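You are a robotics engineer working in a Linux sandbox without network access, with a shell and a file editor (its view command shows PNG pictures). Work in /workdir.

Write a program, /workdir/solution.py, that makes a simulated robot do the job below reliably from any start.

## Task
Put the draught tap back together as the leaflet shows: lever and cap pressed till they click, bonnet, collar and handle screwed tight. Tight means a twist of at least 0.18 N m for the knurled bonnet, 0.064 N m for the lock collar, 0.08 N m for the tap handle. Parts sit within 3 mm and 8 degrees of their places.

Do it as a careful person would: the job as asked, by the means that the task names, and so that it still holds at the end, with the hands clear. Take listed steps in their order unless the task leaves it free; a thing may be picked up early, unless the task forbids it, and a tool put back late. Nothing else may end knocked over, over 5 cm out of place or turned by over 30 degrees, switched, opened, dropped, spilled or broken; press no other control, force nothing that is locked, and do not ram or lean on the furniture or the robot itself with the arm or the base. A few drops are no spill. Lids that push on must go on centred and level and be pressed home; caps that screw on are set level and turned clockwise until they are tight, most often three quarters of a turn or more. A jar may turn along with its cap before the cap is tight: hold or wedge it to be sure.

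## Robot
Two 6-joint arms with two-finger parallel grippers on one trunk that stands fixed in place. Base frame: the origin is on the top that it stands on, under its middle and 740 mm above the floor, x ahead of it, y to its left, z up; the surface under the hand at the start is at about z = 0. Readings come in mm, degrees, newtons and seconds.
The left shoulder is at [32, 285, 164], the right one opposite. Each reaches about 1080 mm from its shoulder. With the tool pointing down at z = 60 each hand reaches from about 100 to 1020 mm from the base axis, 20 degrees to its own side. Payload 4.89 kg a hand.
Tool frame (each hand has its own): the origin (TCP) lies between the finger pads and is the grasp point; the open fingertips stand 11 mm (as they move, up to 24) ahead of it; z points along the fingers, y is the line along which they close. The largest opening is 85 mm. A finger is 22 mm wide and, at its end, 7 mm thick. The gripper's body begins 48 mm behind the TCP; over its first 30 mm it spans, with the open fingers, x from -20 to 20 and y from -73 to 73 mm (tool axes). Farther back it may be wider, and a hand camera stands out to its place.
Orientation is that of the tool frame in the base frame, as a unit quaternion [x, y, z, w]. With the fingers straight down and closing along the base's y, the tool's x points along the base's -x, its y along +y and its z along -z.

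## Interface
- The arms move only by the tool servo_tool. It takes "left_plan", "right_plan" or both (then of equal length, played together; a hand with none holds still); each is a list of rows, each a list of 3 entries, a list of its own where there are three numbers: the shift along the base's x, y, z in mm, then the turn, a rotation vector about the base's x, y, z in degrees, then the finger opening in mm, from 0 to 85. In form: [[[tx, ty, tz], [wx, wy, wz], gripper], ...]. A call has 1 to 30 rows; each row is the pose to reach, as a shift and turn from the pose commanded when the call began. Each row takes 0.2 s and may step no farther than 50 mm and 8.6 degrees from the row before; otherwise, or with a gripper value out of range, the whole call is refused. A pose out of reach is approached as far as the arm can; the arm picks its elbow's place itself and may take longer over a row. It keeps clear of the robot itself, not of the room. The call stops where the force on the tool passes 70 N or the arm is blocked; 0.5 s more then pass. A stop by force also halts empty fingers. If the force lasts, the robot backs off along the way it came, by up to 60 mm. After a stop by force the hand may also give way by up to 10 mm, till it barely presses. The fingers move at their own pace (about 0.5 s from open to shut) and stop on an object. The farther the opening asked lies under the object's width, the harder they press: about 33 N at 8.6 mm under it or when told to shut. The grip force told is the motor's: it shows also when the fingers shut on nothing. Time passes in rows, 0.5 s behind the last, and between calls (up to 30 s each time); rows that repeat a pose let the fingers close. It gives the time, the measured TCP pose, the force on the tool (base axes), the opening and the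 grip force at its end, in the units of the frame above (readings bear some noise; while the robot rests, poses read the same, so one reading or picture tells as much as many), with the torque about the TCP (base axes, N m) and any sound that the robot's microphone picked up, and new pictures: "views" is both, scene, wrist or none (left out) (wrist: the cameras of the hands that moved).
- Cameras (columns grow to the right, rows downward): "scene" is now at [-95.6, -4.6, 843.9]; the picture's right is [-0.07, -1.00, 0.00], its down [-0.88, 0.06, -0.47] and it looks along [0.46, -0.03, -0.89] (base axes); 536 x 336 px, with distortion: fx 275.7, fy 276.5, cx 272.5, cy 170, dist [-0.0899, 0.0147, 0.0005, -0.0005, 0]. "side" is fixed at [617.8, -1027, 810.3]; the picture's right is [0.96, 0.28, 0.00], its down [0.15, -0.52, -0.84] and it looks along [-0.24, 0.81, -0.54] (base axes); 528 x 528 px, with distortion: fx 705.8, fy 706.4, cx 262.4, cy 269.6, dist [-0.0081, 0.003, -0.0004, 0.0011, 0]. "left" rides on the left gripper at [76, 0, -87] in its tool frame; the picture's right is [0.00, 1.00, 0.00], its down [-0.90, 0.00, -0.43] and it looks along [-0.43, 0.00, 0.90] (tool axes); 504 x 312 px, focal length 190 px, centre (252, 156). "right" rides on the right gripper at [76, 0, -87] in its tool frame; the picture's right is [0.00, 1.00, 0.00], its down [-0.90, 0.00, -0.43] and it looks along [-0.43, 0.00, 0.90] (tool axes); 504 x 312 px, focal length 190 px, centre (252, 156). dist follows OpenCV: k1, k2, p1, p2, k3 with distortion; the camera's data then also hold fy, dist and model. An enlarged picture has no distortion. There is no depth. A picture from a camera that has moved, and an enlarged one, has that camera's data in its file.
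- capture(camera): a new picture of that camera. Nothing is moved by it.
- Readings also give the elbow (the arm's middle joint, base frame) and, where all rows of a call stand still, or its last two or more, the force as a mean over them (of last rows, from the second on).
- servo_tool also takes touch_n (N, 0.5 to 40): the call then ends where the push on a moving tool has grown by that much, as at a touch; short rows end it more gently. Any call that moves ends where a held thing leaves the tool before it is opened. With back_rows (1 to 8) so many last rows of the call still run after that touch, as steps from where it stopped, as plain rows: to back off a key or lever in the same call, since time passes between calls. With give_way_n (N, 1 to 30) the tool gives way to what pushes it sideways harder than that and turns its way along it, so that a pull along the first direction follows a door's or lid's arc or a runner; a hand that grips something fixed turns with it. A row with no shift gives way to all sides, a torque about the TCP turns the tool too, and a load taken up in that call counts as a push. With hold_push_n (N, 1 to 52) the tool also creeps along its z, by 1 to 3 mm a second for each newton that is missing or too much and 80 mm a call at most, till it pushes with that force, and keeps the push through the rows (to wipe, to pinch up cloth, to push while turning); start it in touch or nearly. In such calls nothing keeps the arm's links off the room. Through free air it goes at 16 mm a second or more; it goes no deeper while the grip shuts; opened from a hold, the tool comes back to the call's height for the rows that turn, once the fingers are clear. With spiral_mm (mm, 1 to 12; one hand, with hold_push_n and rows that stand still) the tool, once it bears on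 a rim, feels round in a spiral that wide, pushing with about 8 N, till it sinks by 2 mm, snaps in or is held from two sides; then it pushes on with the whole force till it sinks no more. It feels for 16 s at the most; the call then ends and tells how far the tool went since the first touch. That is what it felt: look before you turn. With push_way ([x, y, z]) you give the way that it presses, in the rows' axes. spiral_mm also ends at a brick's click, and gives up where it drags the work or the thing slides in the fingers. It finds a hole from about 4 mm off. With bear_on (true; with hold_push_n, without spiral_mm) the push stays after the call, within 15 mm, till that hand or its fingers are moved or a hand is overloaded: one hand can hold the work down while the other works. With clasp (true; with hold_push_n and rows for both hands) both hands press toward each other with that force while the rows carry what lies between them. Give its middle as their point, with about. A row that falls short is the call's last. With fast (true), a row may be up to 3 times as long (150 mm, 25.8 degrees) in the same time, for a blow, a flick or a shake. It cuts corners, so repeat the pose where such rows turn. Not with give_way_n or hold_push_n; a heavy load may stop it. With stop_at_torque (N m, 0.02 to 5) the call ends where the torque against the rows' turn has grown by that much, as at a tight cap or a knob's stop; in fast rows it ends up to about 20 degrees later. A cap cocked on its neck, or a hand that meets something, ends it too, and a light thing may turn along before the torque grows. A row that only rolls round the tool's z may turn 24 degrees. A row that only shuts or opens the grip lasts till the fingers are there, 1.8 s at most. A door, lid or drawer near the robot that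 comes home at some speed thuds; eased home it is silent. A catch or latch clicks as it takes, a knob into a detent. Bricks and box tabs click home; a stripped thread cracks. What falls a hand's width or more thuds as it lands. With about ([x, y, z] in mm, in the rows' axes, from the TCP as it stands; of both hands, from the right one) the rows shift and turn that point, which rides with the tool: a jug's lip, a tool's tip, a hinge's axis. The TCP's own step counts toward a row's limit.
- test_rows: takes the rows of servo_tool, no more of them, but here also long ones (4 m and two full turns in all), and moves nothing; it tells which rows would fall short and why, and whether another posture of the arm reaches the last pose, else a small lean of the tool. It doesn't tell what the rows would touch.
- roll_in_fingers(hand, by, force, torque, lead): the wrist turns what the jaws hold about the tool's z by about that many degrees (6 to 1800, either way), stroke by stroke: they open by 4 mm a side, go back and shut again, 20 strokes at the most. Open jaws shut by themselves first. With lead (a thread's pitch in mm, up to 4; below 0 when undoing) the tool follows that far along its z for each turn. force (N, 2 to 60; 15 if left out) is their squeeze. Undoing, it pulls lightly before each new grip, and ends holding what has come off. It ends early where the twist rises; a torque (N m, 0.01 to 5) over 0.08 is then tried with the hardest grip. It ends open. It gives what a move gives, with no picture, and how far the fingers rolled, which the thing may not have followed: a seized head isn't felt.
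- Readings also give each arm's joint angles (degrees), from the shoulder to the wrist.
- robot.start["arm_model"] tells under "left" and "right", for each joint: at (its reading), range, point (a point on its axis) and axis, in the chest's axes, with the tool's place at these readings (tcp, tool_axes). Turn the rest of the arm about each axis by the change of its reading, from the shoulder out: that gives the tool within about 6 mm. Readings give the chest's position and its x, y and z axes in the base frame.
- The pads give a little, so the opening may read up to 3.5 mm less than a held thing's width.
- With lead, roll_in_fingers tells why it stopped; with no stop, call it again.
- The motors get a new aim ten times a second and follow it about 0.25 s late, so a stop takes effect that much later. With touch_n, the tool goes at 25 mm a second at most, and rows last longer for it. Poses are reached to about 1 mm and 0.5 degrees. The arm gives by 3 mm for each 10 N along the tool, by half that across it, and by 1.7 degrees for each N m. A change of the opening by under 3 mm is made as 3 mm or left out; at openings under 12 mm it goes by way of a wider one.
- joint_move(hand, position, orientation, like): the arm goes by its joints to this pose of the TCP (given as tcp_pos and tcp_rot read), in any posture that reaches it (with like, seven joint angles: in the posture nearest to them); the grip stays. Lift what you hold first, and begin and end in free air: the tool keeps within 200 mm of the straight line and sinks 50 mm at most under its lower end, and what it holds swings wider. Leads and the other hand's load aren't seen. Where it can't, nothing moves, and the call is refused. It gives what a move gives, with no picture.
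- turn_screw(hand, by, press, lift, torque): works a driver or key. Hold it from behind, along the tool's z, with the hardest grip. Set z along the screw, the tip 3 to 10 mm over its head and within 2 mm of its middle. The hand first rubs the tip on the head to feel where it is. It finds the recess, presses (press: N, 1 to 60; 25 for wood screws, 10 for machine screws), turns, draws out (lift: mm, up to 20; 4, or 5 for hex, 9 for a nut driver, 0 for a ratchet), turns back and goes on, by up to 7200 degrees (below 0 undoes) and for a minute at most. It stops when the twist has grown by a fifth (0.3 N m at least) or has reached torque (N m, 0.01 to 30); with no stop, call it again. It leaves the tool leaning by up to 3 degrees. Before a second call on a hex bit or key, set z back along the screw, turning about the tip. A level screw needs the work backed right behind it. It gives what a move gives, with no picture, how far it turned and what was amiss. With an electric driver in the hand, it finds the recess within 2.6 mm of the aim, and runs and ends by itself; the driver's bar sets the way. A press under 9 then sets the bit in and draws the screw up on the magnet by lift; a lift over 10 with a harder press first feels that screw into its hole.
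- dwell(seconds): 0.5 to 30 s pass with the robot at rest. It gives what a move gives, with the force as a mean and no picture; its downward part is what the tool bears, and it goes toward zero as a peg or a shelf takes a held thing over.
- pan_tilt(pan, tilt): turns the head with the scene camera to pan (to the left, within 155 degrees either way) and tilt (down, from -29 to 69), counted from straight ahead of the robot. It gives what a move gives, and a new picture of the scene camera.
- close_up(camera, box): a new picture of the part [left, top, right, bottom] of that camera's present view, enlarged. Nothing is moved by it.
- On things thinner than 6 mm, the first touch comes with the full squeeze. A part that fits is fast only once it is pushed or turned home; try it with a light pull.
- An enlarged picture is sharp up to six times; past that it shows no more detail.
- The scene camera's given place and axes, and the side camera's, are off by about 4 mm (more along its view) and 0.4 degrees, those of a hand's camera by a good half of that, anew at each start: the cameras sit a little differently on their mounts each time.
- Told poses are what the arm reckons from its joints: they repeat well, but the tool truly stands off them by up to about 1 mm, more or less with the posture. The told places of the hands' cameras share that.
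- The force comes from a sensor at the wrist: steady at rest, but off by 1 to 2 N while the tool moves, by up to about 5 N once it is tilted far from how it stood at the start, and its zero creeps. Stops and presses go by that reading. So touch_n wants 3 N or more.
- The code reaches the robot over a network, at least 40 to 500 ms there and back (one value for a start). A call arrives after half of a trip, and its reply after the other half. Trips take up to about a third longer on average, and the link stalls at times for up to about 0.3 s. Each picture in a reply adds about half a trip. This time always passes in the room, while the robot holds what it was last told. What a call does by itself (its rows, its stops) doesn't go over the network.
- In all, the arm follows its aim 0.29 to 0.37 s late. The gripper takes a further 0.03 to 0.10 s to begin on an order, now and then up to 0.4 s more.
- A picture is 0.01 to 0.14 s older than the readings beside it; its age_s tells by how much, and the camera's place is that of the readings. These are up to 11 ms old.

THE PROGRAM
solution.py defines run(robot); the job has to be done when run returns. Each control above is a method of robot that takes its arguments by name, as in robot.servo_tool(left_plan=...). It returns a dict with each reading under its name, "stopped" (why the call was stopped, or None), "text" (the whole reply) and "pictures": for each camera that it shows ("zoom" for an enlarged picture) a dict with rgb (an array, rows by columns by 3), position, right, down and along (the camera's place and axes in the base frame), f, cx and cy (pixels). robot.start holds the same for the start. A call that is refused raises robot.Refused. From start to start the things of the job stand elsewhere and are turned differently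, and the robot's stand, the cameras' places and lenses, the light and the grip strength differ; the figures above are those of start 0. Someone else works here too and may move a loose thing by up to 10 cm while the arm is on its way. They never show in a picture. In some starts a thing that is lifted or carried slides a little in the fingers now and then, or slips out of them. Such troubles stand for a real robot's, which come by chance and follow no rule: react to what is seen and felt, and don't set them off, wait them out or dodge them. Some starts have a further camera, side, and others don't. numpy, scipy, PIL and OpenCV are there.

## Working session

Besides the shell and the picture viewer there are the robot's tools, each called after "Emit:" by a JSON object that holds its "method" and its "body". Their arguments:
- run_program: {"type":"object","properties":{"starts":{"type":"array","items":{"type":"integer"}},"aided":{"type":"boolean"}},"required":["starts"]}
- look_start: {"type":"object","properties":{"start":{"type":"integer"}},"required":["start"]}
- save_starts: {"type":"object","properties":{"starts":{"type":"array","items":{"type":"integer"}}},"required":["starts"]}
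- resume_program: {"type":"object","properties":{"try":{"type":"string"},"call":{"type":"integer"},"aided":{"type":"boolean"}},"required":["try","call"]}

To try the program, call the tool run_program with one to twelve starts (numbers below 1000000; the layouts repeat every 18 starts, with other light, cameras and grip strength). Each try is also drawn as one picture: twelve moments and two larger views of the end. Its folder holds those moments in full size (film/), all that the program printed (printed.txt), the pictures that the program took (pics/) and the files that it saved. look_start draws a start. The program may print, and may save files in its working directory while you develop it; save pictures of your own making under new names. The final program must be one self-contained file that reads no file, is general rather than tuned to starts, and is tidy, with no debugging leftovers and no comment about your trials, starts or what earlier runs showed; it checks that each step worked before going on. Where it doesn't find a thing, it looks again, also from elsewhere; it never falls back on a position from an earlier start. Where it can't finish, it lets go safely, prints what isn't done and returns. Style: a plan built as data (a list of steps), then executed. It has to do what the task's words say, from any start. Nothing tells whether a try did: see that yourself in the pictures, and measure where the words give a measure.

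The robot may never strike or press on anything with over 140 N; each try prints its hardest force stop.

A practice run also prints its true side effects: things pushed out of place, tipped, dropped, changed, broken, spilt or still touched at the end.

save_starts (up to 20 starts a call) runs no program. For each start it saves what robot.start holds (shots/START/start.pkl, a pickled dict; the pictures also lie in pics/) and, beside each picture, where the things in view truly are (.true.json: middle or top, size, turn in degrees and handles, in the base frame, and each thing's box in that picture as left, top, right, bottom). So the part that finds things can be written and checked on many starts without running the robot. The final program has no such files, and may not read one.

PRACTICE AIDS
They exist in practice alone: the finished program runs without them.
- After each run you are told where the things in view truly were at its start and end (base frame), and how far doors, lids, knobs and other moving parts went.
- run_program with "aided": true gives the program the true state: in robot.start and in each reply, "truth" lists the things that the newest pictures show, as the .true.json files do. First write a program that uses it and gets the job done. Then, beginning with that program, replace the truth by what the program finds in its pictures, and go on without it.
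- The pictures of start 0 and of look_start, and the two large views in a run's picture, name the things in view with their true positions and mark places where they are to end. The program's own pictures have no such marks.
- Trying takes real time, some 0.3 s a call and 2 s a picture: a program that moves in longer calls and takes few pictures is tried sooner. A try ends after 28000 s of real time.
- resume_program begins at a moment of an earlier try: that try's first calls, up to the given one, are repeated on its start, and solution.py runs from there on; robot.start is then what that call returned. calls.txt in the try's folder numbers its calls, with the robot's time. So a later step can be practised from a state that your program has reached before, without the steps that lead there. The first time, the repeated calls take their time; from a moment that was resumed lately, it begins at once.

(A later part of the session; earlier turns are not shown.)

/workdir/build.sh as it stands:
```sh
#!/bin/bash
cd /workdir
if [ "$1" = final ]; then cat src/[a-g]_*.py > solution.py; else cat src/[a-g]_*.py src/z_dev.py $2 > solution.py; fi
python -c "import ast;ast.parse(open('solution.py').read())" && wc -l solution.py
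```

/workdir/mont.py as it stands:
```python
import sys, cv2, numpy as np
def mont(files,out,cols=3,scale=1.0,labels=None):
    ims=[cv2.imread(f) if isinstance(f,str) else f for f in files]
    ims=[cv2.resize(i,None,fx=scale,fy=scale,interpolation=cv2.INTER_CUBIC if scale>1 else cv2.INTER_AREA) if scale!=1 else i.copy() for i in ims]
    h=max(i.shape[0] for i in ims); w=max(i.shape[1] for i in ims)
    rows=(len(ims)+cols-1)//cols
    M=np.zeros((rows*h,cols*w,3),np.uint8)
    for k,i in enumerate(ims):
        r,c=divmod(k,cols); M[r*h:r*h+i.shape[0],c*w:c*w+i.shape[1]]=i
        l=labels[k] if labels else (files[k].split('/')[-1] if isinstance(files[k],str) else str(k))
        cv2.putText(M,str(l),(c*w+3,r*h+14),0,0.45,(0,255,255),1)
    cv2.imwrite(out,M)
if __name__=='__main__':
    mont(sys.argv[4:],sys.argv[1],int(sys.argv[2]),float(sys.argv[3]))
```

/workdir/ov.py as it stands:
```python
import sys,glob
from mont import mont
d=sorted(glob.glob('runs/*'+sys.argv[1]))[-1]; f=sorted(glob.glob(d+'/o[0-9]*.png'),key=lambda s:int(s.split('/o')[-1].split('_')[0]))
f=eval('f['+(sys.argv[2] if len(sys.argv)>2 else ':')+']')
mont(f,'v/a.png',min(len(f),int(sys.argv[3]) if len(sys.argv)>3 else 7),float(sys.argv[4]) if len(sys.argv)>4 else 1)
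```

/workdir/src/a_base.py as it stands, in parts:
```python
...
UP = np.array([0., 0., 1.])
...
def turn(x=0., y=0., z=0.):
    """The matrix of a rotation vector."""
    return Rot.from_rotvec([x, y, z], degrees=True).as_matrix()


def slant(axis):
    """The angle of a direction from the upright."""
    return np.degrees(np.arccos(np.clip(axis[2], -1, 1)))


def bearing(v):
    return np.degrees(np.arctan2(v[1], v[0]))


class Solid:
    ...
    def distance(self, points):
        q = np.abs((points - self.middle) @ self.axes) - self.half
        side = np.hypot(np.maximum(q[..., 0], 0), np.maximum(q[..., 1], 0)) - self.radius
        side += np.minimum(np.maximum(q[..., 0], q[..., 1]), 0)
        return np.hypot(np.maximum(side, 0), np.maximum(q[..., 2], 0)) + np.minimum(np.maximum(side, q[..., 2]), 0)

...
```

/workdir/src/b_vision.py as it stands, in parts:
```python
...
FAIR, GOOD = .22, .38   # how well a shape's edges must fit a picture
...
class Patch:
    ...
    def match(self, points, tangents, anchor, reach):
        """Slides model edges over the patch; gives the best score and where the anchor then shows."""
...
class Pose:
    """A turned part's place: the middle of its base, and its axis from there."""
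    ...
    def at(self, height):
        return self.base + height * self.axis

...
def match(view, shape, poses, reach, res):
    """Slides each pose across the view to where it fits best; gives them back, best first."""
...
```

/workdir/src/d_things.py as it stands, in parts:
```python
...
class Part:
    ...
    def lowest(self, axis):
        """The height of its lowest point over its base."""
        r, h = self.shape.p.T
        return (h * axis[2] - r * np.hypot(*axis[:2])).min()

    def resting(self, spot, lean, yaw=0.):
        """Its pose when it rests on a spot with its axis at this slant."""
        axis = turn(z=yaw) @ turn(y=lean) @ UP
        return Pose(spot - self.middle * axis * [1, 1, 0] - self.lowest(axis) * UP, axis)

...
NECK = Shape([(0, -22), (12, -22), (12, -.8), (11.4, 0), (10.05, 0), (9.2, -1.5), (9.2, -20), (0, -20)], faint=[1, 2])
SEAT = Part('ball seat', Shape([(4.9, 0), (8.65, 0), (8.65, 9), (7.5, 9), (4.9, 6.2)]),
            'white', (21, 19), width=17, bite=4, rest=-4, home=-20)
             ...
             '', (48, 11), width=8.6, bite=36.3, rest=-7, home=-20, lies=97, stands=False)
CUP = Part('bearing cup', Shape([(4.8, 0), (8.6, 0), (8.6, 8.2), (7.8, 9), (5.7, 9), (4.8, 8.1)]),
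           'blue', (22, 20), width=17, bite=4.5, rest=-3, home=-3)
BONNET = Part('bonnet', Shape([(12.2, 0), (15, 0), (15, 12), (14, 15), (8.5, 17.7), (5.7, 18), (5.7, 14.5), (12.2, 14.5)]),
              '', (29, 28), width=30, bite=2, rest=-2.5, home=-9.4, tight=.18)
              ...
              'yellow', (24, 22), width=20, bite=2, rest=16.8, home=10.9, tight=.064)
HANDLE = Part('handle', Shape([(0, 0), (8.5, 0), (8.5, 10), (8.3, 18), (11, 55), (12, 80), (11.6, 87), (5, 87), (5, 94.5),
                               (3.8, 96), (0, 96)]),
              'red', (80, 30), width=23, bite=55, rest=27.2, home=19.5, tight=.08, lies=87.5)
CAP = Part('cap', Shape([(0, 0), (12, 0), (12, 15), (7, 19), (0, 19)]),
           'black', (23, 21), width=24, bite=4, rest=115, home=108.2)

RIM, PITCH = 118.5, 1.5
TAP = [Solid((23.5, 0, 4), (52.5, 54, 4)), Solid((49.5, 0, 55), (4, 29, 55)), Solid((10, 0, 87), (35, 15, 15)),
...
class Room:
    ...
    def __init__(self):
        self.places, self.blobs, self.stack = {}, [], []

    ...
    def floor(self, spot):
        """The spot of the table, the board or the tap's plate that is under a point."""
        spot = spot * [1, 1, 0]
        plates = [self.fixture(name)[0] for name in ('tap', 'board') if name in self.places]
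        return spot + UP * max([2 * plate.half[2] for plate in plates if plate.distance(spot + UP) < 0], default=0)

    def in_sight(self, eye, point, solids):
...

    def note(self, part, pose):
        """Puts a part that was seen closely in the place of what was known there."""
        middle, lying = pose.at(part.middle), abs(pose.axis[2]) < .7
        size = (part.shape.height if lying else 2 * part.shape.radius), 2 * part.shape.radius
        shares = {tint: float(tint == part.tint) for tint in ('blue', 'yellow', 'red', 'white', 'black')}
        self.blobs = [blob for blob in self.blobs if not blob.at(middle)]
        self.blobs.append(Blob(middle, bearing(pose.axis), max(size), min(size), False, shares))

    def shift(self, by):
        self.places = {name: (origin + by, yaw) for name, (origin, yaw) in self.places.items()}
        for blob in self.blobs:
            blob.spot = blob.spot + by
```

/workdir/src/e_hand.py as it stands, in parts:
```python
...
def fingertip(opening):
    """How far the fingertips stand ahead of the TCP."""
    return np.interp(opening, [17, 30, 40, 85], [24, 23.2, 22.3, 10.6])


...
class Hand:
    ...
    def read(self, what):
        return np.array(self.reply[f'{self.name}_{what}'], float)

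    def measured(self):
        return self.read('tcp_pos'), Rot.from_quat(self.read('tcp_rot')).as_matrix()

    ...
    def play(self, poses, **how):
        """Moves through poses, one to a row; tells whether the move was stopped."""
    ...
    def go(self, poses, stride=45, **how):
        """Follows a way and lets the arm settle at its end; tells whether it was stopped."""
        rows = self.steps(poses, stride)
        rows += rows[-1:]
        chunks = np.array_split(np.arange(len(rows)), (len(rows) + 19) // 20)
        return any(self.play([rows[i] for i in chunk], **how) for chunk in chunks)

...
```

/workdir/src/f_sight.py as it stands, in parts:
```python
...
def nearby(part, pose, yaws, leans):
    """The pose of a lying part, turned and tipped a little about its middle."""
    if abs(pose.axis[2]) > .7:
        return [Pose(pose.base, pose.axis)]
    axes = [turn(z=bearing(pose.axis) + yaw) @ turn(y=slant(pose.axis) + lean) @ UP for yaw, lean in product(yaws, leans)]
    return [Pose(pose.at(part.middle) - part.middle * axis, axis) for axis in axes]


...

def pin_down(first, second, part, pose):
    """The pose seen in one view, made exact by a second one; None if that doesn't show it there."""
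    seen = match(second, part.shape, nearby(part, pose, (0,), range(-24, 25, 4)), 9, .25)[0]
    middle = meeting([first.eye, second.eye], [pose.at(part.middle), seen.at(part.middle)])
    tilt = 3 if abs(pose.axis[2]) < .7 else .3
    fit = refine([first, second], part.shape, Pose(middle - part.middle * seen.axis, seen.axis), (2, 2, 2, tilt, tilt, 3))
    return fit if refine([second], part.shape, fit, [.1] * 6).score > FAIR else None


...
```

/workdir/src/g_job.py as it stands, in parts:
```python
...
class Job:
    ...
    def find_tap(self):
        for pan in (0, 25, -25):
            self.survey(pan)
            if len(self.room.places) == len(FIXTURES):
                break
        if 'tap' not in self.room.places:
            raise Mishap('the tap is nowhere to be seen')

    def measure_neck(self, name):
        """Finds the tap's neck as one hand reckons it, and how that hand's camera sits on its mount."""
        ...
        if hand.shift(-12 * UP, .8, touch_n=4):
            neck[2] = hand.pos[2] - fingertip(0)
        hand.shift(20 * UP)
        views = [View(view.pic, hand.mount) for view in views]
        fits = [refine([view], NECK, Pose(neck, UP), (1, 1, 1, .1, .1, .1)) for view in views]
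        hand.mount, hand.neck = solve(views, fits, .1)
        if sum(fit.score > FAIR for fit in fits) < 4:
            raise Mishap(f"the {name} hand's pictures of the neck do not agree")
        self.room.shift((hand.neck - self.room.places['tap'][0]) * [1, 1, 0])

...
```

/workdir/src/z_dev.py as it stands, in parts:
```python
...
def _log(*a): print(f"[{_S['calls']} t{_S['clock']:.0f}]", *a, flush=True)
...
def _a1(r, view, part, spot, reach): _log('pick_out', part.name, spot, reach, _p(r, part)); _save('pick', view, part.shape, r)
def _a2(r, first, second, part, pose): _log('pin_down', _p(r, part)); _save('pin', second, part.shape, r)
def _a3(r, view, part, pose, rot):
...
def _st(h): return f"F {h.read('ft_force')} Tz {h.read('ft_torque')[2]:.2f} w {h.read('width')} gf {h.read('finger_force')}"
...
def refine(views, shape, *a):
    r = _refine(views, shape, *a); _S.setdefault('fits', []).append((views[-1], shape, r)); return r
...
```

```bash
cd /workdir && python - <<'EOF'
import re
def sub(f,a,b):
    s=open(f).read(); assert s.count(a)==1,(f,a,s.count(a)); open(f,'w').write(s.replace(a,b))
d='src/d_things.py'
sub(d,"[(4.9, 0), (8.65, 0), (8.65, 9), (7.5, 9), (4.9, 6.2)]","[(5.2, 0), (8.7, 0), (8.7, 9), (7.5, 9), (5.2, 6)]")
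sub(d,"[(4.8, 0), (8.6, 0), (8.6, 8.2), (7.8, 9), (5.7, 9), (4.8, 8.1)]","[(4.8, 0), (8.7, 0), (8.7, 8.2), (8, 9), (5.5, 9), (4.8, 8.2)]")
sub(d,"[(12.2, 0), (15, 0), (15, 12), (14, 15), (8.5, 17.7), (5.7, 18), (5.7, 14.5), (12.2, 14.5)]","[(12.2, 0), (15, 0), (15, 12), (14, 15.8), (10.5, 17.6), (5.7, 18), (5.7, 15), (12.2, 15)]")
sub(d,"""[(0, 0), (8.5, 0), (8.5, 10), (8.3, 18), (11, 55), (12, 80), (11.6, 87), (5, 87), (5, 94.5),
                               (3.8, 96), (0, 96)]""","""[(0, 0), (7.6, 0), (7.7, 12), (8.5, 35), (10.4, 60), (11.7, 80), (11.6, 87.8), (4.8, 87.8),
                               (4.8, 95), (3.8, 96), (0, 96)]""")
sub(d,"[(0, 0), (12, 0), (12, 15), (7, 19), (0, 19)]","[(0, 0), (11.9, 0), (11.9, 13.6), (10.7, 15.2), (6.6, 18.2), (0, 18.7)]")
sub(d,"RIM, PITCH = 118.5, 1.5","RIM, PITCH = 119.3, 1.5")
sub(d,"self.places, self.blobs, self.stack = {}, [], []","self.places, self.blobs, self.stack, self.level = {}, [], [], 0.")
sub(d,"""        return spot + UP * max([2 * plate.half[2] for plate in plates if plate.distance(spot + UP) < 0], default=0)
""","""        raised = [2 * plate.half[2] for plate in plates if plate.distance(spot + UP) < 0]
        return spot + UP * (self.level + max(raised, default=0))

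    def settle(self, part, pose):
        \"\"\"The pose of rest that is nearest to a pose that was seen.\"\"\"
        lean = next((rest for rest in (0, part.lies, 180) if abs(rest - slant(pose.axis)) < 8), slant(pose.axis))
        foot, middle = pose.base[2] + part.lowest(pose.axis), pose.at(part.middle)
        reach = np.hypot(*pose.axis[:2]) * part.middle + 4
        floors = [self.floor(middle + reach * turn(z=a)[0])[2] for a in range(0, 360, 30)]
        floor = min(floors, key=lambda z: abs(z - foot))
        return part.resting(np.r_[middle[:2], np.clip(foot, floor - .6, floor + .6)], lean, bearing(pose.axis))
""")
sub(d,"""    def shift(self, by):
        self.places = {name: (origin + by, yaw) for name, (origin, yaw) in self.places.items()}
""","""    def align(self, neck):
        \"\"\"Shifts all that is known so that the tap's neck is where it was measured.\"\"\"
        by, self.level = (neck - self.places['tap'][0]) * [1, 1, 0], neck[2] - RIM
        self.places = {name: (origin + by, yaw) for name, (origin, yaw) in self.places.items()}
""")
g='src/g_job.py'
sub(g,"self.room.shift((hand.neck - self.room.places['tap'][0]) * [1, 1, 0])","self.room.align(hand.neck)")
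sub(g,"part, pose)\n        if not exact","part, pose, self.room)\n        if not exact")
f='src/f_sight.py'
sub(f,"""def pin_down(first, second, part, pose):""","""def pin_down(first, second, part, pose, room):""")
sub(f,"""    return fit if refine([second], part.shape, fit, [.1] * 6).score > FAIR else None
""","""    fit = match(second, part.shape, [room.settle(part, fit)], 4, .15)[0]
    fit = refine([second], part.shape, fit, (1, 1, .05, .02, .02, 2))
    return fit if fit.score > FAIR else None
""")
sub(f,"""        return [Pose(pose.base, pose.axis)]
""","""        axis = UP * np.sign(pose.axis[2])
        return [Pose(pose.at(part.middle) - part.middle * axis, axis)]
""")
sub('src/z_dev.py',"def _a2(r, first, second, part, pose):","def _a2(r, first, second, part, pose, room):")
EOF
cat > ed.py <<'EOF'
def sub(f,a,b):
    import glob
    f=glob.glob(f'/workdir/src/{f}_*.py')[0]
    s=open(f).read(); assert s.count(a)==1,(f,a,s.count(a)); open(f,'w').write(s.replace(a,b))
EOF
./build.sh dev
```

```text
1265 solution.py
```

Emit:
{"method": "run_program", "body": {"starts": [18], "aided": true}}

```text
start 18: the program ran to its end; ended at 619 s after 480 calls; force stops 0; side effects: tap bonnet is still touched; picture: runs/025_start18/film.png
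truly, at the start (base frame, mm): ball seat middle [161.0, 24.0, 5.0], turned -77.0 degrees; bearing cup middle [277.0, -256.0, 5.0], turned -168.0 degrees; ball lever middle [352.0, -132.0, 6.0], turned -60.0 degrees; knurled bonnet middle [400.0, 40.0, 9.0], turned -94.0 degrees; lock collar middle [475.0, 87.0, 5.0], turned -102.0 degrees; tap handle middle [525.0, -262.0, 58.0], turned -52.0 degrees; handle cap middle [157.0, -164.0, 10.0], turned -43.0 degrees; tap leaflet middle [618.0, 80.0, 133.0], turned -95.0 degrees; drying board middle [503.0, -235.0, 14.0], turned -52.0 degrees
truly, at the end (base frame, mm): ball seat middle [325.0, -30.0, 104.0], turned -85.0 degrees; bearing cup middle [326.0, -30.0, 120.0], turned -175.0 degrees; ball lever middle [325.0, -30.0, 123.0], turned -50.0 degrees; knurled bonnet middle [261.0, -241.0, 34.0], turned -86.0 degrees; lock collar middle [475.0, 87.0, 5.0], turned -102.0 degrees; tap handle middle [525.0, -262.0, 58.0], turned -52.0 degrees; handle cap middle [157.0, -164.0, 10.0], turned -43.0 degrees; drying board middle [503.0, -235.0, 14.0], turned -52.0 degrees
est_rows left hand would fall short: row 12, 13 (row 12: the arm would meet the other arm; short by 74.0 mm and 0.0 degrees; no clear posture reaches the last pose from here; it does with the tool turned by [-11.0, 11.0, 0.0] degrees about the base axes)
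[440 t556]    ! test_rows left hand would fall short: row 12, 13 (row 12: the arm would meet the other arm; short by 73.0 mm and 0.0 degrees; no clear posture reaches the last pose from here; it does with the tool turned by [-14.0, 4.0, 0.0] degrees about the base axes)
[441 t556]    ! test_rows left hand would fall short: row 12, 13 (row 12: the arm would meet the other arm; short by 73.0 mm and 0.0 degrees; no clear posture reaches the last pose from here; it does with the tool turned by [-14.0, 4.0, 0.0] degrees about the base axes)
[442 t556]    ! test_rows left hand would fall short: row 12, 13 (row 12: the arm would meet the other arm; short by 26.0 mm and 0.0 degrees; another posture of the arm reaches the last pose)
[443 t556]    ! test_rows left hand would fall short: row 12, 13 (row 12: the arm would meet the other arm; short by 28.0 mm and 0.0 degrees; another posture of the arm reaches the last pose)
[447 t566] pin_down mid [ 263.53 -289.06    9.31] slant 0.0 yaw 153 score 0.53
[451 t573] took left yaw -45 lean 0 [-0.14 -0.   24.79] F [ 0.2 -0.2  0.1] Tz -0.02 w 29.6 gf 23.4
bonnet: the bonnet cannot be brought over the tap; trying again
[456 t582] put down [ 260.1 -239.8   55.4]
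[463 t597] pick_out bonnet [ 260.2  -239.83   -0.3 ] 28 mid [ 259.53 -240.21    7.6 ] slant 1.2 yaw -93 score 0.51
[466 t600] pin_down mid [ 259.62 -240.43    8.1 ] slant 0.0 yaw 147 score 0.55
[470 t606]    ! servo_tool stopped in row 5 (right hand): the held thing left the tool; the commanded pose is now the measured one | stopped in row 5 (right hand): the held thing left the tool; the commanded pose is now the measured one
bonnet: it slipped out of the fingers; trying again
[473 t608] pick_out bonnet [ 259.53 -240.21   -0.3 ] 28 mid [ 261.31 -240.88    7.68] slant 1.4 yaw -101 score 0.51
[476 t612] pin_down mid [ 261.62 -241.04    8.49] slant 0.0 yaw -82 score 0.56
[480 t619] took right yaw -75 lean -0 [ 0.42  0.   25.51] F [-0.6 -0.3 -0.1] Tz -0.02 w 29.2 gf 23.5
bonnet: the bonnet cannot be brought over the tap; trying again
Stopped: the bonnet is not in its place. Not done: screw on the bonnet; screw on the lock collar; screw on the handle; press on the cap; move the hands clear.
[480 t619] real 607 s, cpu 34 s
```

```bash
cd /workdir && cut -c1-220 runs/025_start18/printed.txt | grep -v test_rows | head -70; grep test_rows runs/025_start18/printed.txt | cut -c1-200 | head -20
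```

```text
[9 t7] survey {'leaflet': (array([520.5,  86.5]), np.float64(-6.0)), 'tap': (array([314.5, -31.5]), np.float64(0.0)), 'board': (array([ 492.5, -237.5]), np.float64(128.0))} 8
Done: find the tap.
[31 t47] neck left [325.9 -29.8 119.1] mount [-0.89 -0.22 -3.06 -0.52 -0.17  0.18]
Done: measure the neck with the left hand.
[54 t82] neck right [325.27 -30.03 119.  ] mount [ 0.38  1.81 -0.39 -0.13 -0.05 -0.23]
Done: measure the neck with the right hand.
[57 t86] pick_out ball seat [163.04  25.22  -0.3 ] 28 mid [161.35  24.07   4.87] slant 1.5 yaw 10 score 0.75
[60 t89] pin_down mid [161.32  24.08   4.15] slant 0.0 yaw -0 score 0.66
[64 t95] took right yaw 195 lean 0 [-0.24 -0.   28.05] F [-0.2  0.  -0.3] Tz -0.01 w 17.2 gf 23.8
[67 t98] in_fingers shift [-1.33 -0.16  1.48] lean 1.1 score 0.60
[71 t104] set on -2.75 (rest -4.0) off [-0.26  0.38] F [-0.9 -0.3  0.4] Tz 0.00 w 17.2 gf 23.4
[76 t109] on_tap 11.1 score 0.24 off [-0.04 -0.12] slant 0.3
Done: drop in the ball seat.
[79 t112] pick_out ball lever [ 349.87 -131.75   -0.3 ] 28 mid [ 352.42 -132.44    4.13] slant 97.0 yaw 6 score 0.54
[82 t116] pin_down mid [ 352.51 -132.38    5.78] slant 97.0 yaw 6 score 0.43
[86 t123]    ! servo_tool stopped in row 5 (right hand): the held thing left the tool; the commanded pose is now the measured one | stopped in row 5 (right hand): the held thing left the tool; the commanded pose is now t
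ball lever: it slipped out of the fingers; trying again
[89 t125] pick_out ball lever [ 352.42 -132.44   -0.3 ] 28 mid [ 352.65 -132.92    4.41] slant 97.1 yaw 6 score 0.55
[93 t133] pin_down mid [ 353.04 -132.9     6.26] slant 97.0 yaw 6 score 0.42
[97 t141] took right yaw 6 lean -112 [38.18 -0.    8.86] F [-0.7 -0.9 -1. ] Tz 0.01 w 8.4 gf 23.7
[102 t150] put down [ 385.6 -310.6   57.7]
[105 t155] pick_out ball lever [ 380.26 -319.95   -0.3 ] 28 mid [ 380.18 -320.36    4.03] slant 97.0 yaw 60 score 0.52
[109 t162] pin_down mid [ 380.78 -319.93    5.08] slant 97.0 yaw 61 score 0.52
[113 t169] took right yaw 61 lean -45 [17.54  0.   47.49] F [-1.   1.3  1.2] Tz 0.18 w 8.4 gf 23.5
ball lever: the ball lever cannot be brought over the tap; trying again
[118 t179] put down [ 367.9 -298.4   53.8]
[121 t183] pick_out ball lever [ 380.02 -319.5    -0.3 ] 28 mid [ 380.57 -320.28    4.45] slant 96.8 yaw 119 score 0.52
[124 t188] pin_down mid [ 380.46 -319.78    5.08] slant 97.0 yaw 119 score 0.49
[128 t195] took right yaw 119 lean -45 [17.15 -0.   47.33] F [-3.1 -1.6  1.2] Tz 0.35 w 8.4 gf 23.6
ball lever: the ball lever cannot be brought over the tap; trying again
[133 t204] put down [ 368.3 -299.1   53.7]
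[136 t208] pick_out ball lever [ 380.31 -319.89   -0.3 ] 28 mid [ 380.76 -320.61    4.2 ] slant 96.8 yaw 120 score 0.52
[139 t213] pin_down mid [ 380.78 -319.95    5.08] slant 97.0 yaw 120 score 0.47
[143 t220] took right yaw 120 lean -45 [16.86  0.   48.09] F [-3.  -1.9  1. ] Tz 0.35 w 8.4 gf 24.1
ball lever: the ball lever cannot be brought over the tap; trying again
[148 t229] put down [ 367.7 -298.9   54.1]
[151 t233] pick_out ball lever [ 379.98 -320.05   -0.3 ] 28 mid [ 380.3  -320.36    4.23] slant 96.8 yaw 119 score 0.53
[154 t238] pin_down mid [ 380.16 -320.02    5.08] slant 97.0 yaw 120 score 0.49
[158 t245] took right yaw 120 lean -45 [16.97  0.   46.96] F [-3.1 -1.5  0.9] Tz 0.35 w 8.4 gf 23.5
ball lever: the ball lever cannot be brought over the tap; trying again
[163 t254] put down [ 368.8 -299.6   53.6]
[166 t258] pick_out ball lever [ 380.56 -320.07   -0.3 ] 28 mid [ 380.75 -320.53    4.06] slant 96.8 yaw 119 score 0.51
[169 t263] pin_down mid [ 380.53 -320.01    5.08] slant 97.0 yaw 119 score 0.51
[173 t270] took right yaw 119 lean -45 [17.53 -0.   48.37] F [-3.  -1.4  0.9] Tz 0.32 w 8.4 gf 23.7
[176 t275] in_fingers shift [1.41 0.05 0.53] lean -0.3 score 0.47
[180 t282] set on -8.11 (rest -7.0) off [-0.45  0.49] F [0.5 0.9 3.2] Tz 0.18 w 8.4 gf 24.2
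[182 t289]    ! servo_tool heard: snap
[182 t289] pressed -25.37 heard: snap F [-0.9  0.1 19.4] Tz 0.17 w 8.4 gf 23.5
[187 t296] on_tap -0.48 score 0.49 off [0.05 0.4 ] slant 1.1
Done: press in the ball lever.
[190 t300] pick_out bearing cup [ 275.05 -254.22   -0.3 ] 28 mid [ 276.92 -256.09    4.38] slant 0.3 yaw -28 score 0.77
[193 t303] pin_down mid [ 276.83 -256.47    3.85] slant 0.0 yaw -22 score 0.62
[197 t310] took right yaw 165 lean 0 [-0.51  0.   28.55] F [-0.2  0.   0.2] Tz 0.00 w 17.2 gf 23.8
[200 t313] in_fingers shift [-1.07  0.44  1.66] lean 1.4 score 0.65
[204 t322]    ! servo_tool stopped in row 3 (right hand): it sank and bears again, or is held from two sides; the commanded pose is now the measured one
[204 t322] set on -5.83 (rest -3.0) off [-0.72  0.41] F [-0.7 -0.3  0.6] Tz 0.01 w 17.2 gf 23.6
[209 t327] on_tap -1.15 score 0.52 off [0.46 0.01] slant 0.3
Done: put on the bearing cup.
[212 t331] pick_out bonnet [404.63  40.3   -0.3 ] 28 mid [400.    40.22   7.94] slant 1.0 yaw 128 score 0.44
[215 t336] pin_down mid [400.18  40.5    8.22] slant 0.0 yaw 92 score 0.63
[219 t343] took right yaw 60 lean 30 [-7.75  0.   26.56] F [-0.5  0.7  0.5] Tz 0.05 w 30.0 gf 23.7
[224 t353] put down [ 303.4 -194.6   55.9]
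[228 t359] pick_out bonnet [ 300.12 -200.26   -0.3 ] 28 mid [ 300.83 -199.98    8.36] slant 1.1 yaw -145 score 0.52
[231 t362] pin_down mid [ 300.58 -200.07    8.66] slant 0.0 yaw -125 score 0.53
[235 t369] took right yaw 180 lean -0 [ 0.13  0.   25.54] F [-0.2  0.2 -0.5] Tz -0.02 w 29.6 gf 23.3
bonnet: the bonnet cannot be brought over the tap; trying again
[240 t378] put down [ 260.1 -239.4   55. ]
[243 t380] pick_out bonnet [ 260.18 -239.4    -0.3 ] 28 mid [ 260.33 -239.55    7.73] slant 2.0 yaw -113 score 0.49
[246 t382] pin_down mid [ 260.07 -239.91    8.63] slant 0.0 yaw -161 score 0.52
[250 t390] took right yaw 180 lean -0 [ 0.02 -0.   24.77] F [-0.7 -0.1 -0.7] Tz 0.00 w 29.6 gf 24.0
[292 t460]    ! test_rows right hand would fall short: row 5, 6 (row 5: the arm would meet the robot's body; short by 146.0 mm and 0.0 degrees; no clear posture reaches the last pose from here; it doe
[293 t460]    ! test_rows right hand would fall short: row 5, 6 (row 5: the arm would meet the robot's body; short by 147.0 mm and 0.0 degrees; no clear posture reaches the last pose from here; it doe
[294 t460]    ! test_rows right hand would fall short: row 5, 6 (row 5: the arm would meet the robot's body; short by 147.0 mm and 0.0 degrees; no clear posture reaches the last pose from here; it doe
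[295 t460]    ! test_rows right hand would fall short: row 5, 6 (row 5: the arm would meet the robot's body; short by 147.0 mm and 0.0 degrees; no clear posture reaches the last pose from here; it doe
[296 t460]    ! test_rows right hand would fall short: row 5, 6 (row 5: the arm would meet the robot's body; short by 118.0 mm and 0.0 degrees; no clear posture reaches the last pose from here; it doe
[297 t460]    ! test_rows right hand would fall short: row 5, 6 (row 5: the arm would meet the robot's body; short by 117.0 mm and 0.0 degrees; no clear posture reaches the last pose from here; it doe
[298 t460]    ! test_rows right hand would fall short: row 7, 8 (row 7: the arm would meet the robot's body; short by 57.0 mm and 0.0 degrees; no clear posture reaches the last pose from here; it does
[299 t460]    ! test_rows right hand would fall short: row 7, 8 (row 7: the arm would meet the robot's body; short by 57.0 mm and 0.0 degrees; no clear posture reaches the last pose from here; it does
[300 t460]    ! test_rows right hand would fall short: row 8, 9 (row 8: the arm would meet the robot's body; short by 62.0 mm and 0.0 degrees; no clear posture reaches the last pose from here; it does
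[301 t460]    ! test_rows right hand would fall short: row 8, 9 (row 8: the arm would meet the robot's body; short by 61.0 mm and 0.0 degrees; no clear posture reaches the last pose from here; it does
[307 t471]    ! test_rows left hand would fall short: row 12, 13 (row 12: the arm would meet the other arm; short by 132.0 mm and 0.0 degrees; no clear posture reaches the last pose from here; it does
[308 t471]    ! test_rows left hand would fall short: row 12, 13 (row 12: the arm would meet the other arm; short by 133.0 mm and 0.0 degrees; no clear posture reaches the last pose from here; it does
[309 t471]    ! test_rows left hand would fall short: row 12, 13 (row 12: the arm would meet the other arm; short by 146.0 mm and 0.0 degrees; no clear posture reaches the last pose from here; it does
[310 t471]    ! test_rows left hand would fall short: row 12, 13 (row 12: the arm would meet the other arm; short by 146.0 mm and 0.0 degrees; no clear posture reaches the last pose from here; it does
[311 t471]    ! test_rows left hand would fall short: row 12, 13 (row 12: the arm would meet the other arm; short by 121.0 mm and 0.0 degrees; no clear posture reaches the last pose from here; it does
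[312 t471]    ! test_rows left hand would fall short: row 12, 13 (row 12: the arm would meet the other arm; short by 121.0 mm and 0.0 degrees; no clear posture reaches the last pose from here; it does
[313 t471]    ! test_rows left hand would fall short: row 12, 13 (row 12: the arm would meet the other arm; short by 158.0 mm and 0.0 degrees; no clear posture reaches the last pose from here; it does
[314 t471]    ! test_rows left hand would fall short: row 12, 13 (row 12: the arm would meet the other arm; short by 159.0 mm and 0.0 degrees; no clear posture reaches the last pose from here; it does
[315 t471]    ! test_rows left hand would fall short: row 12, 13 (row 12: the arm would meet the other arm; short by 154.0 mm and 0.0 degrees; no clear posture reaches the last pose from here; it does
[316 t471]    ! test_rows left hand would fall short: row 12, 13 (row 12: the arm would meet the other arm; short by 153.0 mm and 0.0 degrees; no clear posture reaches the last pose from here; it does
```

```bash
cd /workdir && python ov.py 025_start18 ":28" 7 1; cat > x_flex.py <<'EOF'

def _run(robot):
    job=Job(robot); job.find_tap(); job.measure_neck('right'); hand=job.hand
    hand.go([(hand.neck + UP * (fingertip(0) + 2) + 7 * hand.rot[:, 0], hand.rot)], 4)
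    for i in range(9):
        hand.play([(hand.pos-UP*1.0,hand.rot)]*4)
        hand.pos=hand.neck + UP * (fingertip(0) + 1-i) + 7 * hand.rot[:, 0] if False else hand.pos
        _log('cmd %.2f meas %.2f'%(hand.pos[2]-24,hand.read('tcp_pos')[2]-24),_st(hand))
    hand.shift(20*UP)
EOF
./build.sh dev x_flex.py
```

```text
1274 solution.py
```

View /workdir/v/a.png

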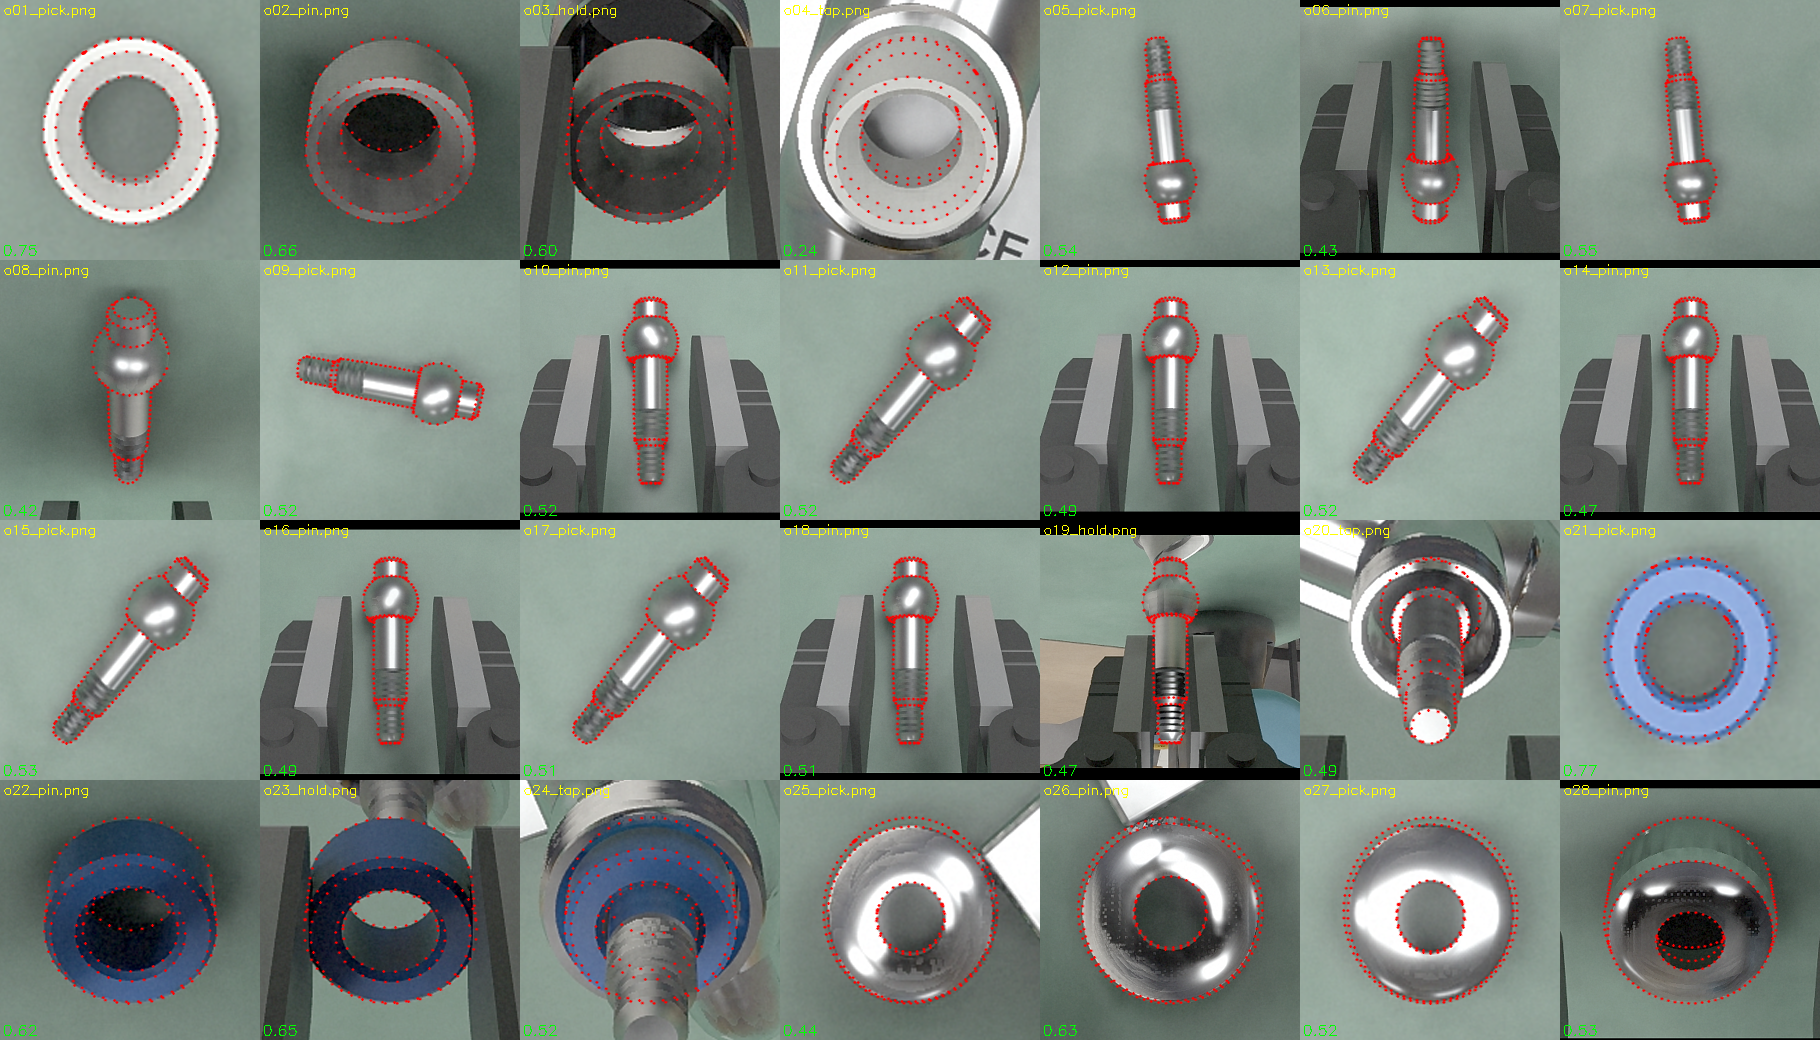

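Emit:
{"method": "run_program", "body": {"starts": [18], "aided": true}}

```text
start 18: the program ran to its end; ended at 58 s after 41 calls; force stops 0; side effects: none; picture: runs/026_start18/film.png
truly, at the start (base frame, mm): ball seat middle [161.0, 24.0, 5.0], turned -77.0 degrees; bearing cup middle [277.0, -256.0, 5.0], turned -168.0 degrees; ball lever middle [352.0, -132.0, 6.0], turned -60.0 degrees; knurled bonnet middle [400.0, 40.0, 9.0], turned -94.0 degrees; lock collar middle [475.0, 87.0, 5.0], turned -102.0 degrees; tap handle middle [525.0, -262.0, 58.0], turned -52.0 degrees; handle cap middle [157.0, -164.0, 10.0], turned -43.0 degrees; tap leaflet middle [618.0, 80.0, 133.0], turned -95.0 degrees; drying board middle [503.0, -235.0, 14.0], turned -52.0 degrees
truly, at the end (base frame, mm): ball seat middle [161.0, 24.0, 5.0], turned -77.0 degrees; bearing cup middle [277.0, -256.0, 5.0], turned -168.0 degrees; ball lever middle [352.0, -132.0, 6.0], turned -60.0 degrees; knurled bonnet middle [400.0, 40.0, 9.0], turned -94.0 degrees; lock collar middle [475.0, 87.0, 5.0], turned -102.0 degrees; tap handle middle [525.0, -262.0, 58.0], turned -52.0 degrees; handle cap middle [157.0, -164.0, 10.0], turned -43.0 degrees; drying board middle [503.0, -235.0, 14.0], turned -52.0 degrees; tap leaflet middle [618.0, 80.0, 133.0], turned -95.0 degrees
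[9 t7] survey {'leaflet': (array([520.5,  86.5]), np.float64(-6.0)), 'tap': (array([314.5, -31.5]), np.float64(0.0)), 'board': (array([ 492.5, -237.5]), np.float64(128.0))} 10
[30 t40] neck right [325.26 -30.06 119.1 ] mount [-0.11  1.1  -1.42 -0.38  0.11 -0.24]
[32 t44] cmd 120.10 meas 120.30 F [-0.2  0.1  0.3] Tz 0.01 w 0.0 gf 19.5
[33 t46] cmd 119.10 meas 119.20 F [ 0.  -0.2  0.1] Tz 0.01 w 0.0 gf 19.1
[34 t47] cmd 118.10 meas 118.80 F [ 0.  -0.2  2.4] Tz 0.01 w 0.0 gf 18.9
[35 t49] cmd 117.10 meas 118.80 F [-0.7 -1.   5.7] Tz -0.01 w 0.0 gf 19.5
[36 t50] cmd 116.10 meas 118.80 F [-1.5 -1.5  8.5] Tz -0.01 w 0.0 gf 19.3
[37 t52] cmd 118.80 meas 118.80 F [-2.1 -2.1 10.8] Tz -0.01 w 0.0 gf 18.9
[38 t53] cmd 117.80 meas 118.80 F [-2.7 -2.5 13.5] Tz 0.00 w 0.0 gf 18.9
[39 t55] cmd 116.80 meas 118.80 F [-3.2 -3.  16.1] Tz 0.00 w 0.0 gf 19.1
[40 t56] cmd 118.80 meas 118.80 F [-3.7 -3.3 18.6] Tz 0.02 w 0.0 gf 19.6
[41 t58] real 36 s, cpu 4 s
```

```bash
cd /workdir && cut -c1-200 runs/025_start18/printed.txt | grep -v test_rows | sed -n 70,130p; python ov.py 025_start18 "28:63" 9 .8
```

```text
[250 t390] took right yaw 180 lean -0 [ 0.02 -0.   24.77] F [-0.7 -0.1 -0.7] Tz 0.00 w 29.6 gf 24.0
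bonnet: the bonnet cannot be brought over the tap; trying again
[255 t398] put down [ 260.5 -240.3   54.4]
[258 t400] pick_out bonnet [ 260.47 -240.3    -0.3 ] 28 mid [ 260.61 -240.23    7.7 ] slant 2.1 yaw -114 score 0.50
[261 t403] pin_down mid [ 260.4  -240.31    8.09] slant 0.0 yaw -160 score 0.56
[265 t410] took right yaw 180 lean -0 [ 0.1   0.   24.91] F [-0.1 -0.6 -0.3] Tz -0.01 w 29.6 gf 24.5
bonnet: the bonnet cannot be brought over the tap; trying again
[270 t418] put down [ 260.3 -239.9   53.7]
[276 t435] pick_out bonnet [ 260.3 -239.9   -0.3] 28 mid [ 261.24 -240.21    9.16] slant 0.5 yaw 62 score 0.48
[282 t448] pin_down None
bonnet: the bonnet is no longer as it was seen; trying again
[285 t453] pick_out bonnet [ 261.24 -240.21   -0.3 ] 28 None
[288 t456] pick_out bonnet [ 261.24 -240.21   -0.3 ] 28 None
[291 t460] scan [ 261.24 -240.21    9.16] 5
[304 t466] pick_out bonnet [ 208.29 -252.09   -0.3 ] 28 mid [ 210.04 -252.47    7.88] slant 1.1 yaw -90 score 0.51
[338 t483] pin_down mid [ 210.02 -252.74    8.18] slant 0.0 yaw 41 score 0.62
[342 t490] took right yaw -75 lean -15 [ 6.97 -0.   25.59] F [-0.8 -0.5  0. ] Tz -0.01 w 30.0 gf 23.5
[347 t499] put down [ 260.2 -280.    55.7]
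[354 t502] pick_out bonnet [ 260.13 -279.9    -0.3 ] 28 mid [ 260.3  -280.15    7.96] slant 2.0 yaw -96 score 0.47
[395 t524] pin_down mid [ 261.25 -279.81    9.31] slant 0.0 yaw -140 score 0.49
[399 t531]    ! servo_tool stopped in row 5 (left hand): the held thing left the tool; the commanded pose is now the measured one | stopped in row 5 (left hand): the held thing left the tool; the comm
bonnet: it slipped out of the fingers; trying again
[411 t546] pick_out bonnet [ 260.3  -280.15   -0.3 ] 28 mid [ 262.97 -289.73    7.89] slant 0.7 yaw -104 score 0.54
[447 t566] pin_down mid [ 263.53 -289.06    9.31] slant 0.0 yaw 153 score 0.53
[451 t573] took left yaw -45 lean 0 [-0.14 -0.   24.79] F [ 0.2 -0.2  0.1] Tz -0.02 w 29.6 gf 23.4
bonnet: the bonnet cannot be brought over the tap; trying again
[456 t582] put down [ 260.1 -239.8   55.4]
[463 t597] pick_out bonnet [ 260.2  -239.83   -0.3 ] 28 mid [ 259.53 -240.21    7.6 ] slant 1.2 yaw -93 score 0.51
[466 t600] pin_down mid [ 259.62 -240.43    8.1 ] slant 0.0 yaw 147 score 0.55
[470 t606]    ! servo_tool stopped in row 5 (right hand): the held thing left the tool; the commanded pose is now the measured one | stopped in row 5 (right hand): the held thing left the tool; the co
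bonnet: it slipped out of the fingers; trying again
[473 t608] pick_out bonnet [ 259.53 -240.21   -0.3 ] 28 mid [ 261.31 -240.88    7.68] slant 1.4 yaw -101 score 0.51
[476 t612] pin_down mid [ 261.62 -241.04    8.49] slant 0.0 yaw -82 score 0.56
[480 t619] took right yaw -75 lean -0 [ 0.42  0.   25.51] F [-0.6 -0.3 -0.1] Tz -0.02 w 29.2 gf 23.5
bonnet: the bonnet cannot be brought over the tap; trying again
Stopped: the bonnet is not in its place. Not done: screw on the bonnet; screw on the lock collar; screw on the handle; press on the cap; move the hands clear.
[480 t619] real 607 s, cpu 34 s
```

View /workdir/v/a.png

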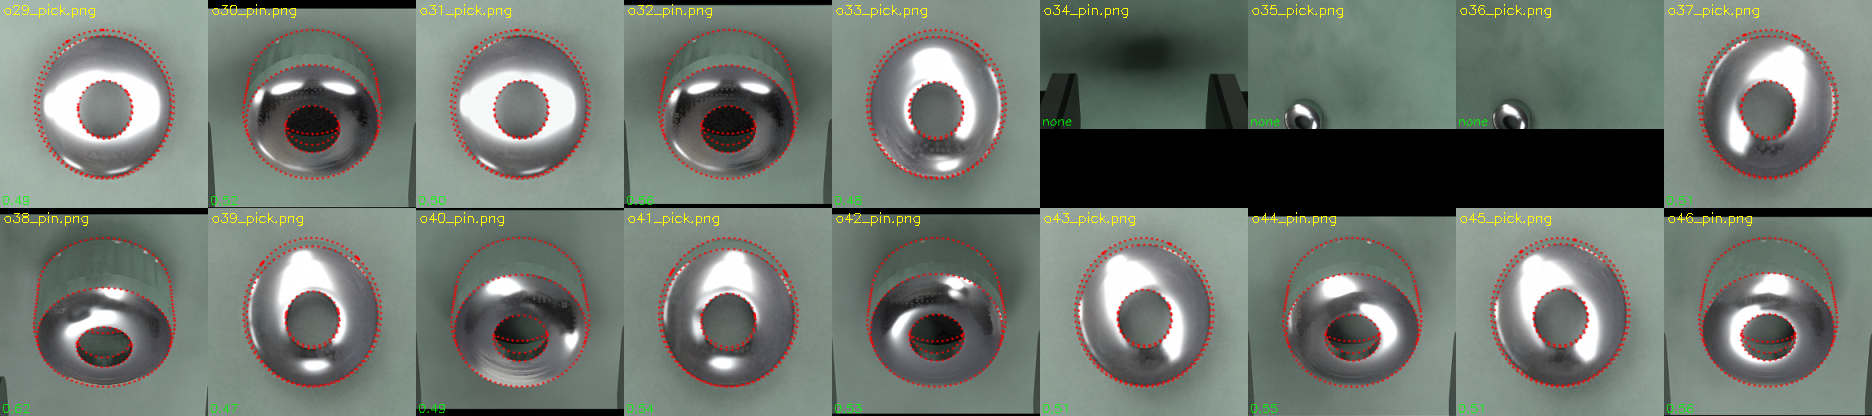

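```bash
cd /workdir && sed -n 268,308p runs/025_start18/calls.txt | cut -c1-260; cp runs/025_start18/film.png v/b.png
```

```text
268 415.3 s servo_tool
269 416.4 s servo_tool
270 418.2 s servo_tool
271 422.9 s servo_tool
272 427.1 s servo_tool
273 427.3 s test_rows
274 431.3 s servo_tool
275 434.8 s servo_tool
276 435.0 s close_up
277 435.6 s test_rows
278 439.4 s servo_tool
279 443.0 s servo_tool
280 443.2 s test_rows
281 447.5 s servo_tool
282 447.7 s close_up
283 448.3 s test_rows
284 452.8 s servo_tool
285 453.1 s close_up
286 454.2 s test_rows
287 455.8 s servo_tool
288 456.0 s close_up
289 457.2 s test_rows
290 459.7 s servo_tool
291 459.9 s close_up
292 460.6 s test_rows
293 460.8 s test_rows
294 460.9 s test_rows
295 461.1 s test_rows
296 461.3 s test_rows
297 461.4 s test_rows
298 461.6 s test_rows
299 461.8 s test_rows
300 462.0 s test_rows
301 462.4 s test_rows
302 462.7 s test_rows
303 466.4 s servo_tool
304 466.6 s close_up
305 467.2 s test_rows
306 471.4 s servo_tool
307 471.5 s test_rows
308 471.7 s test_rows
```

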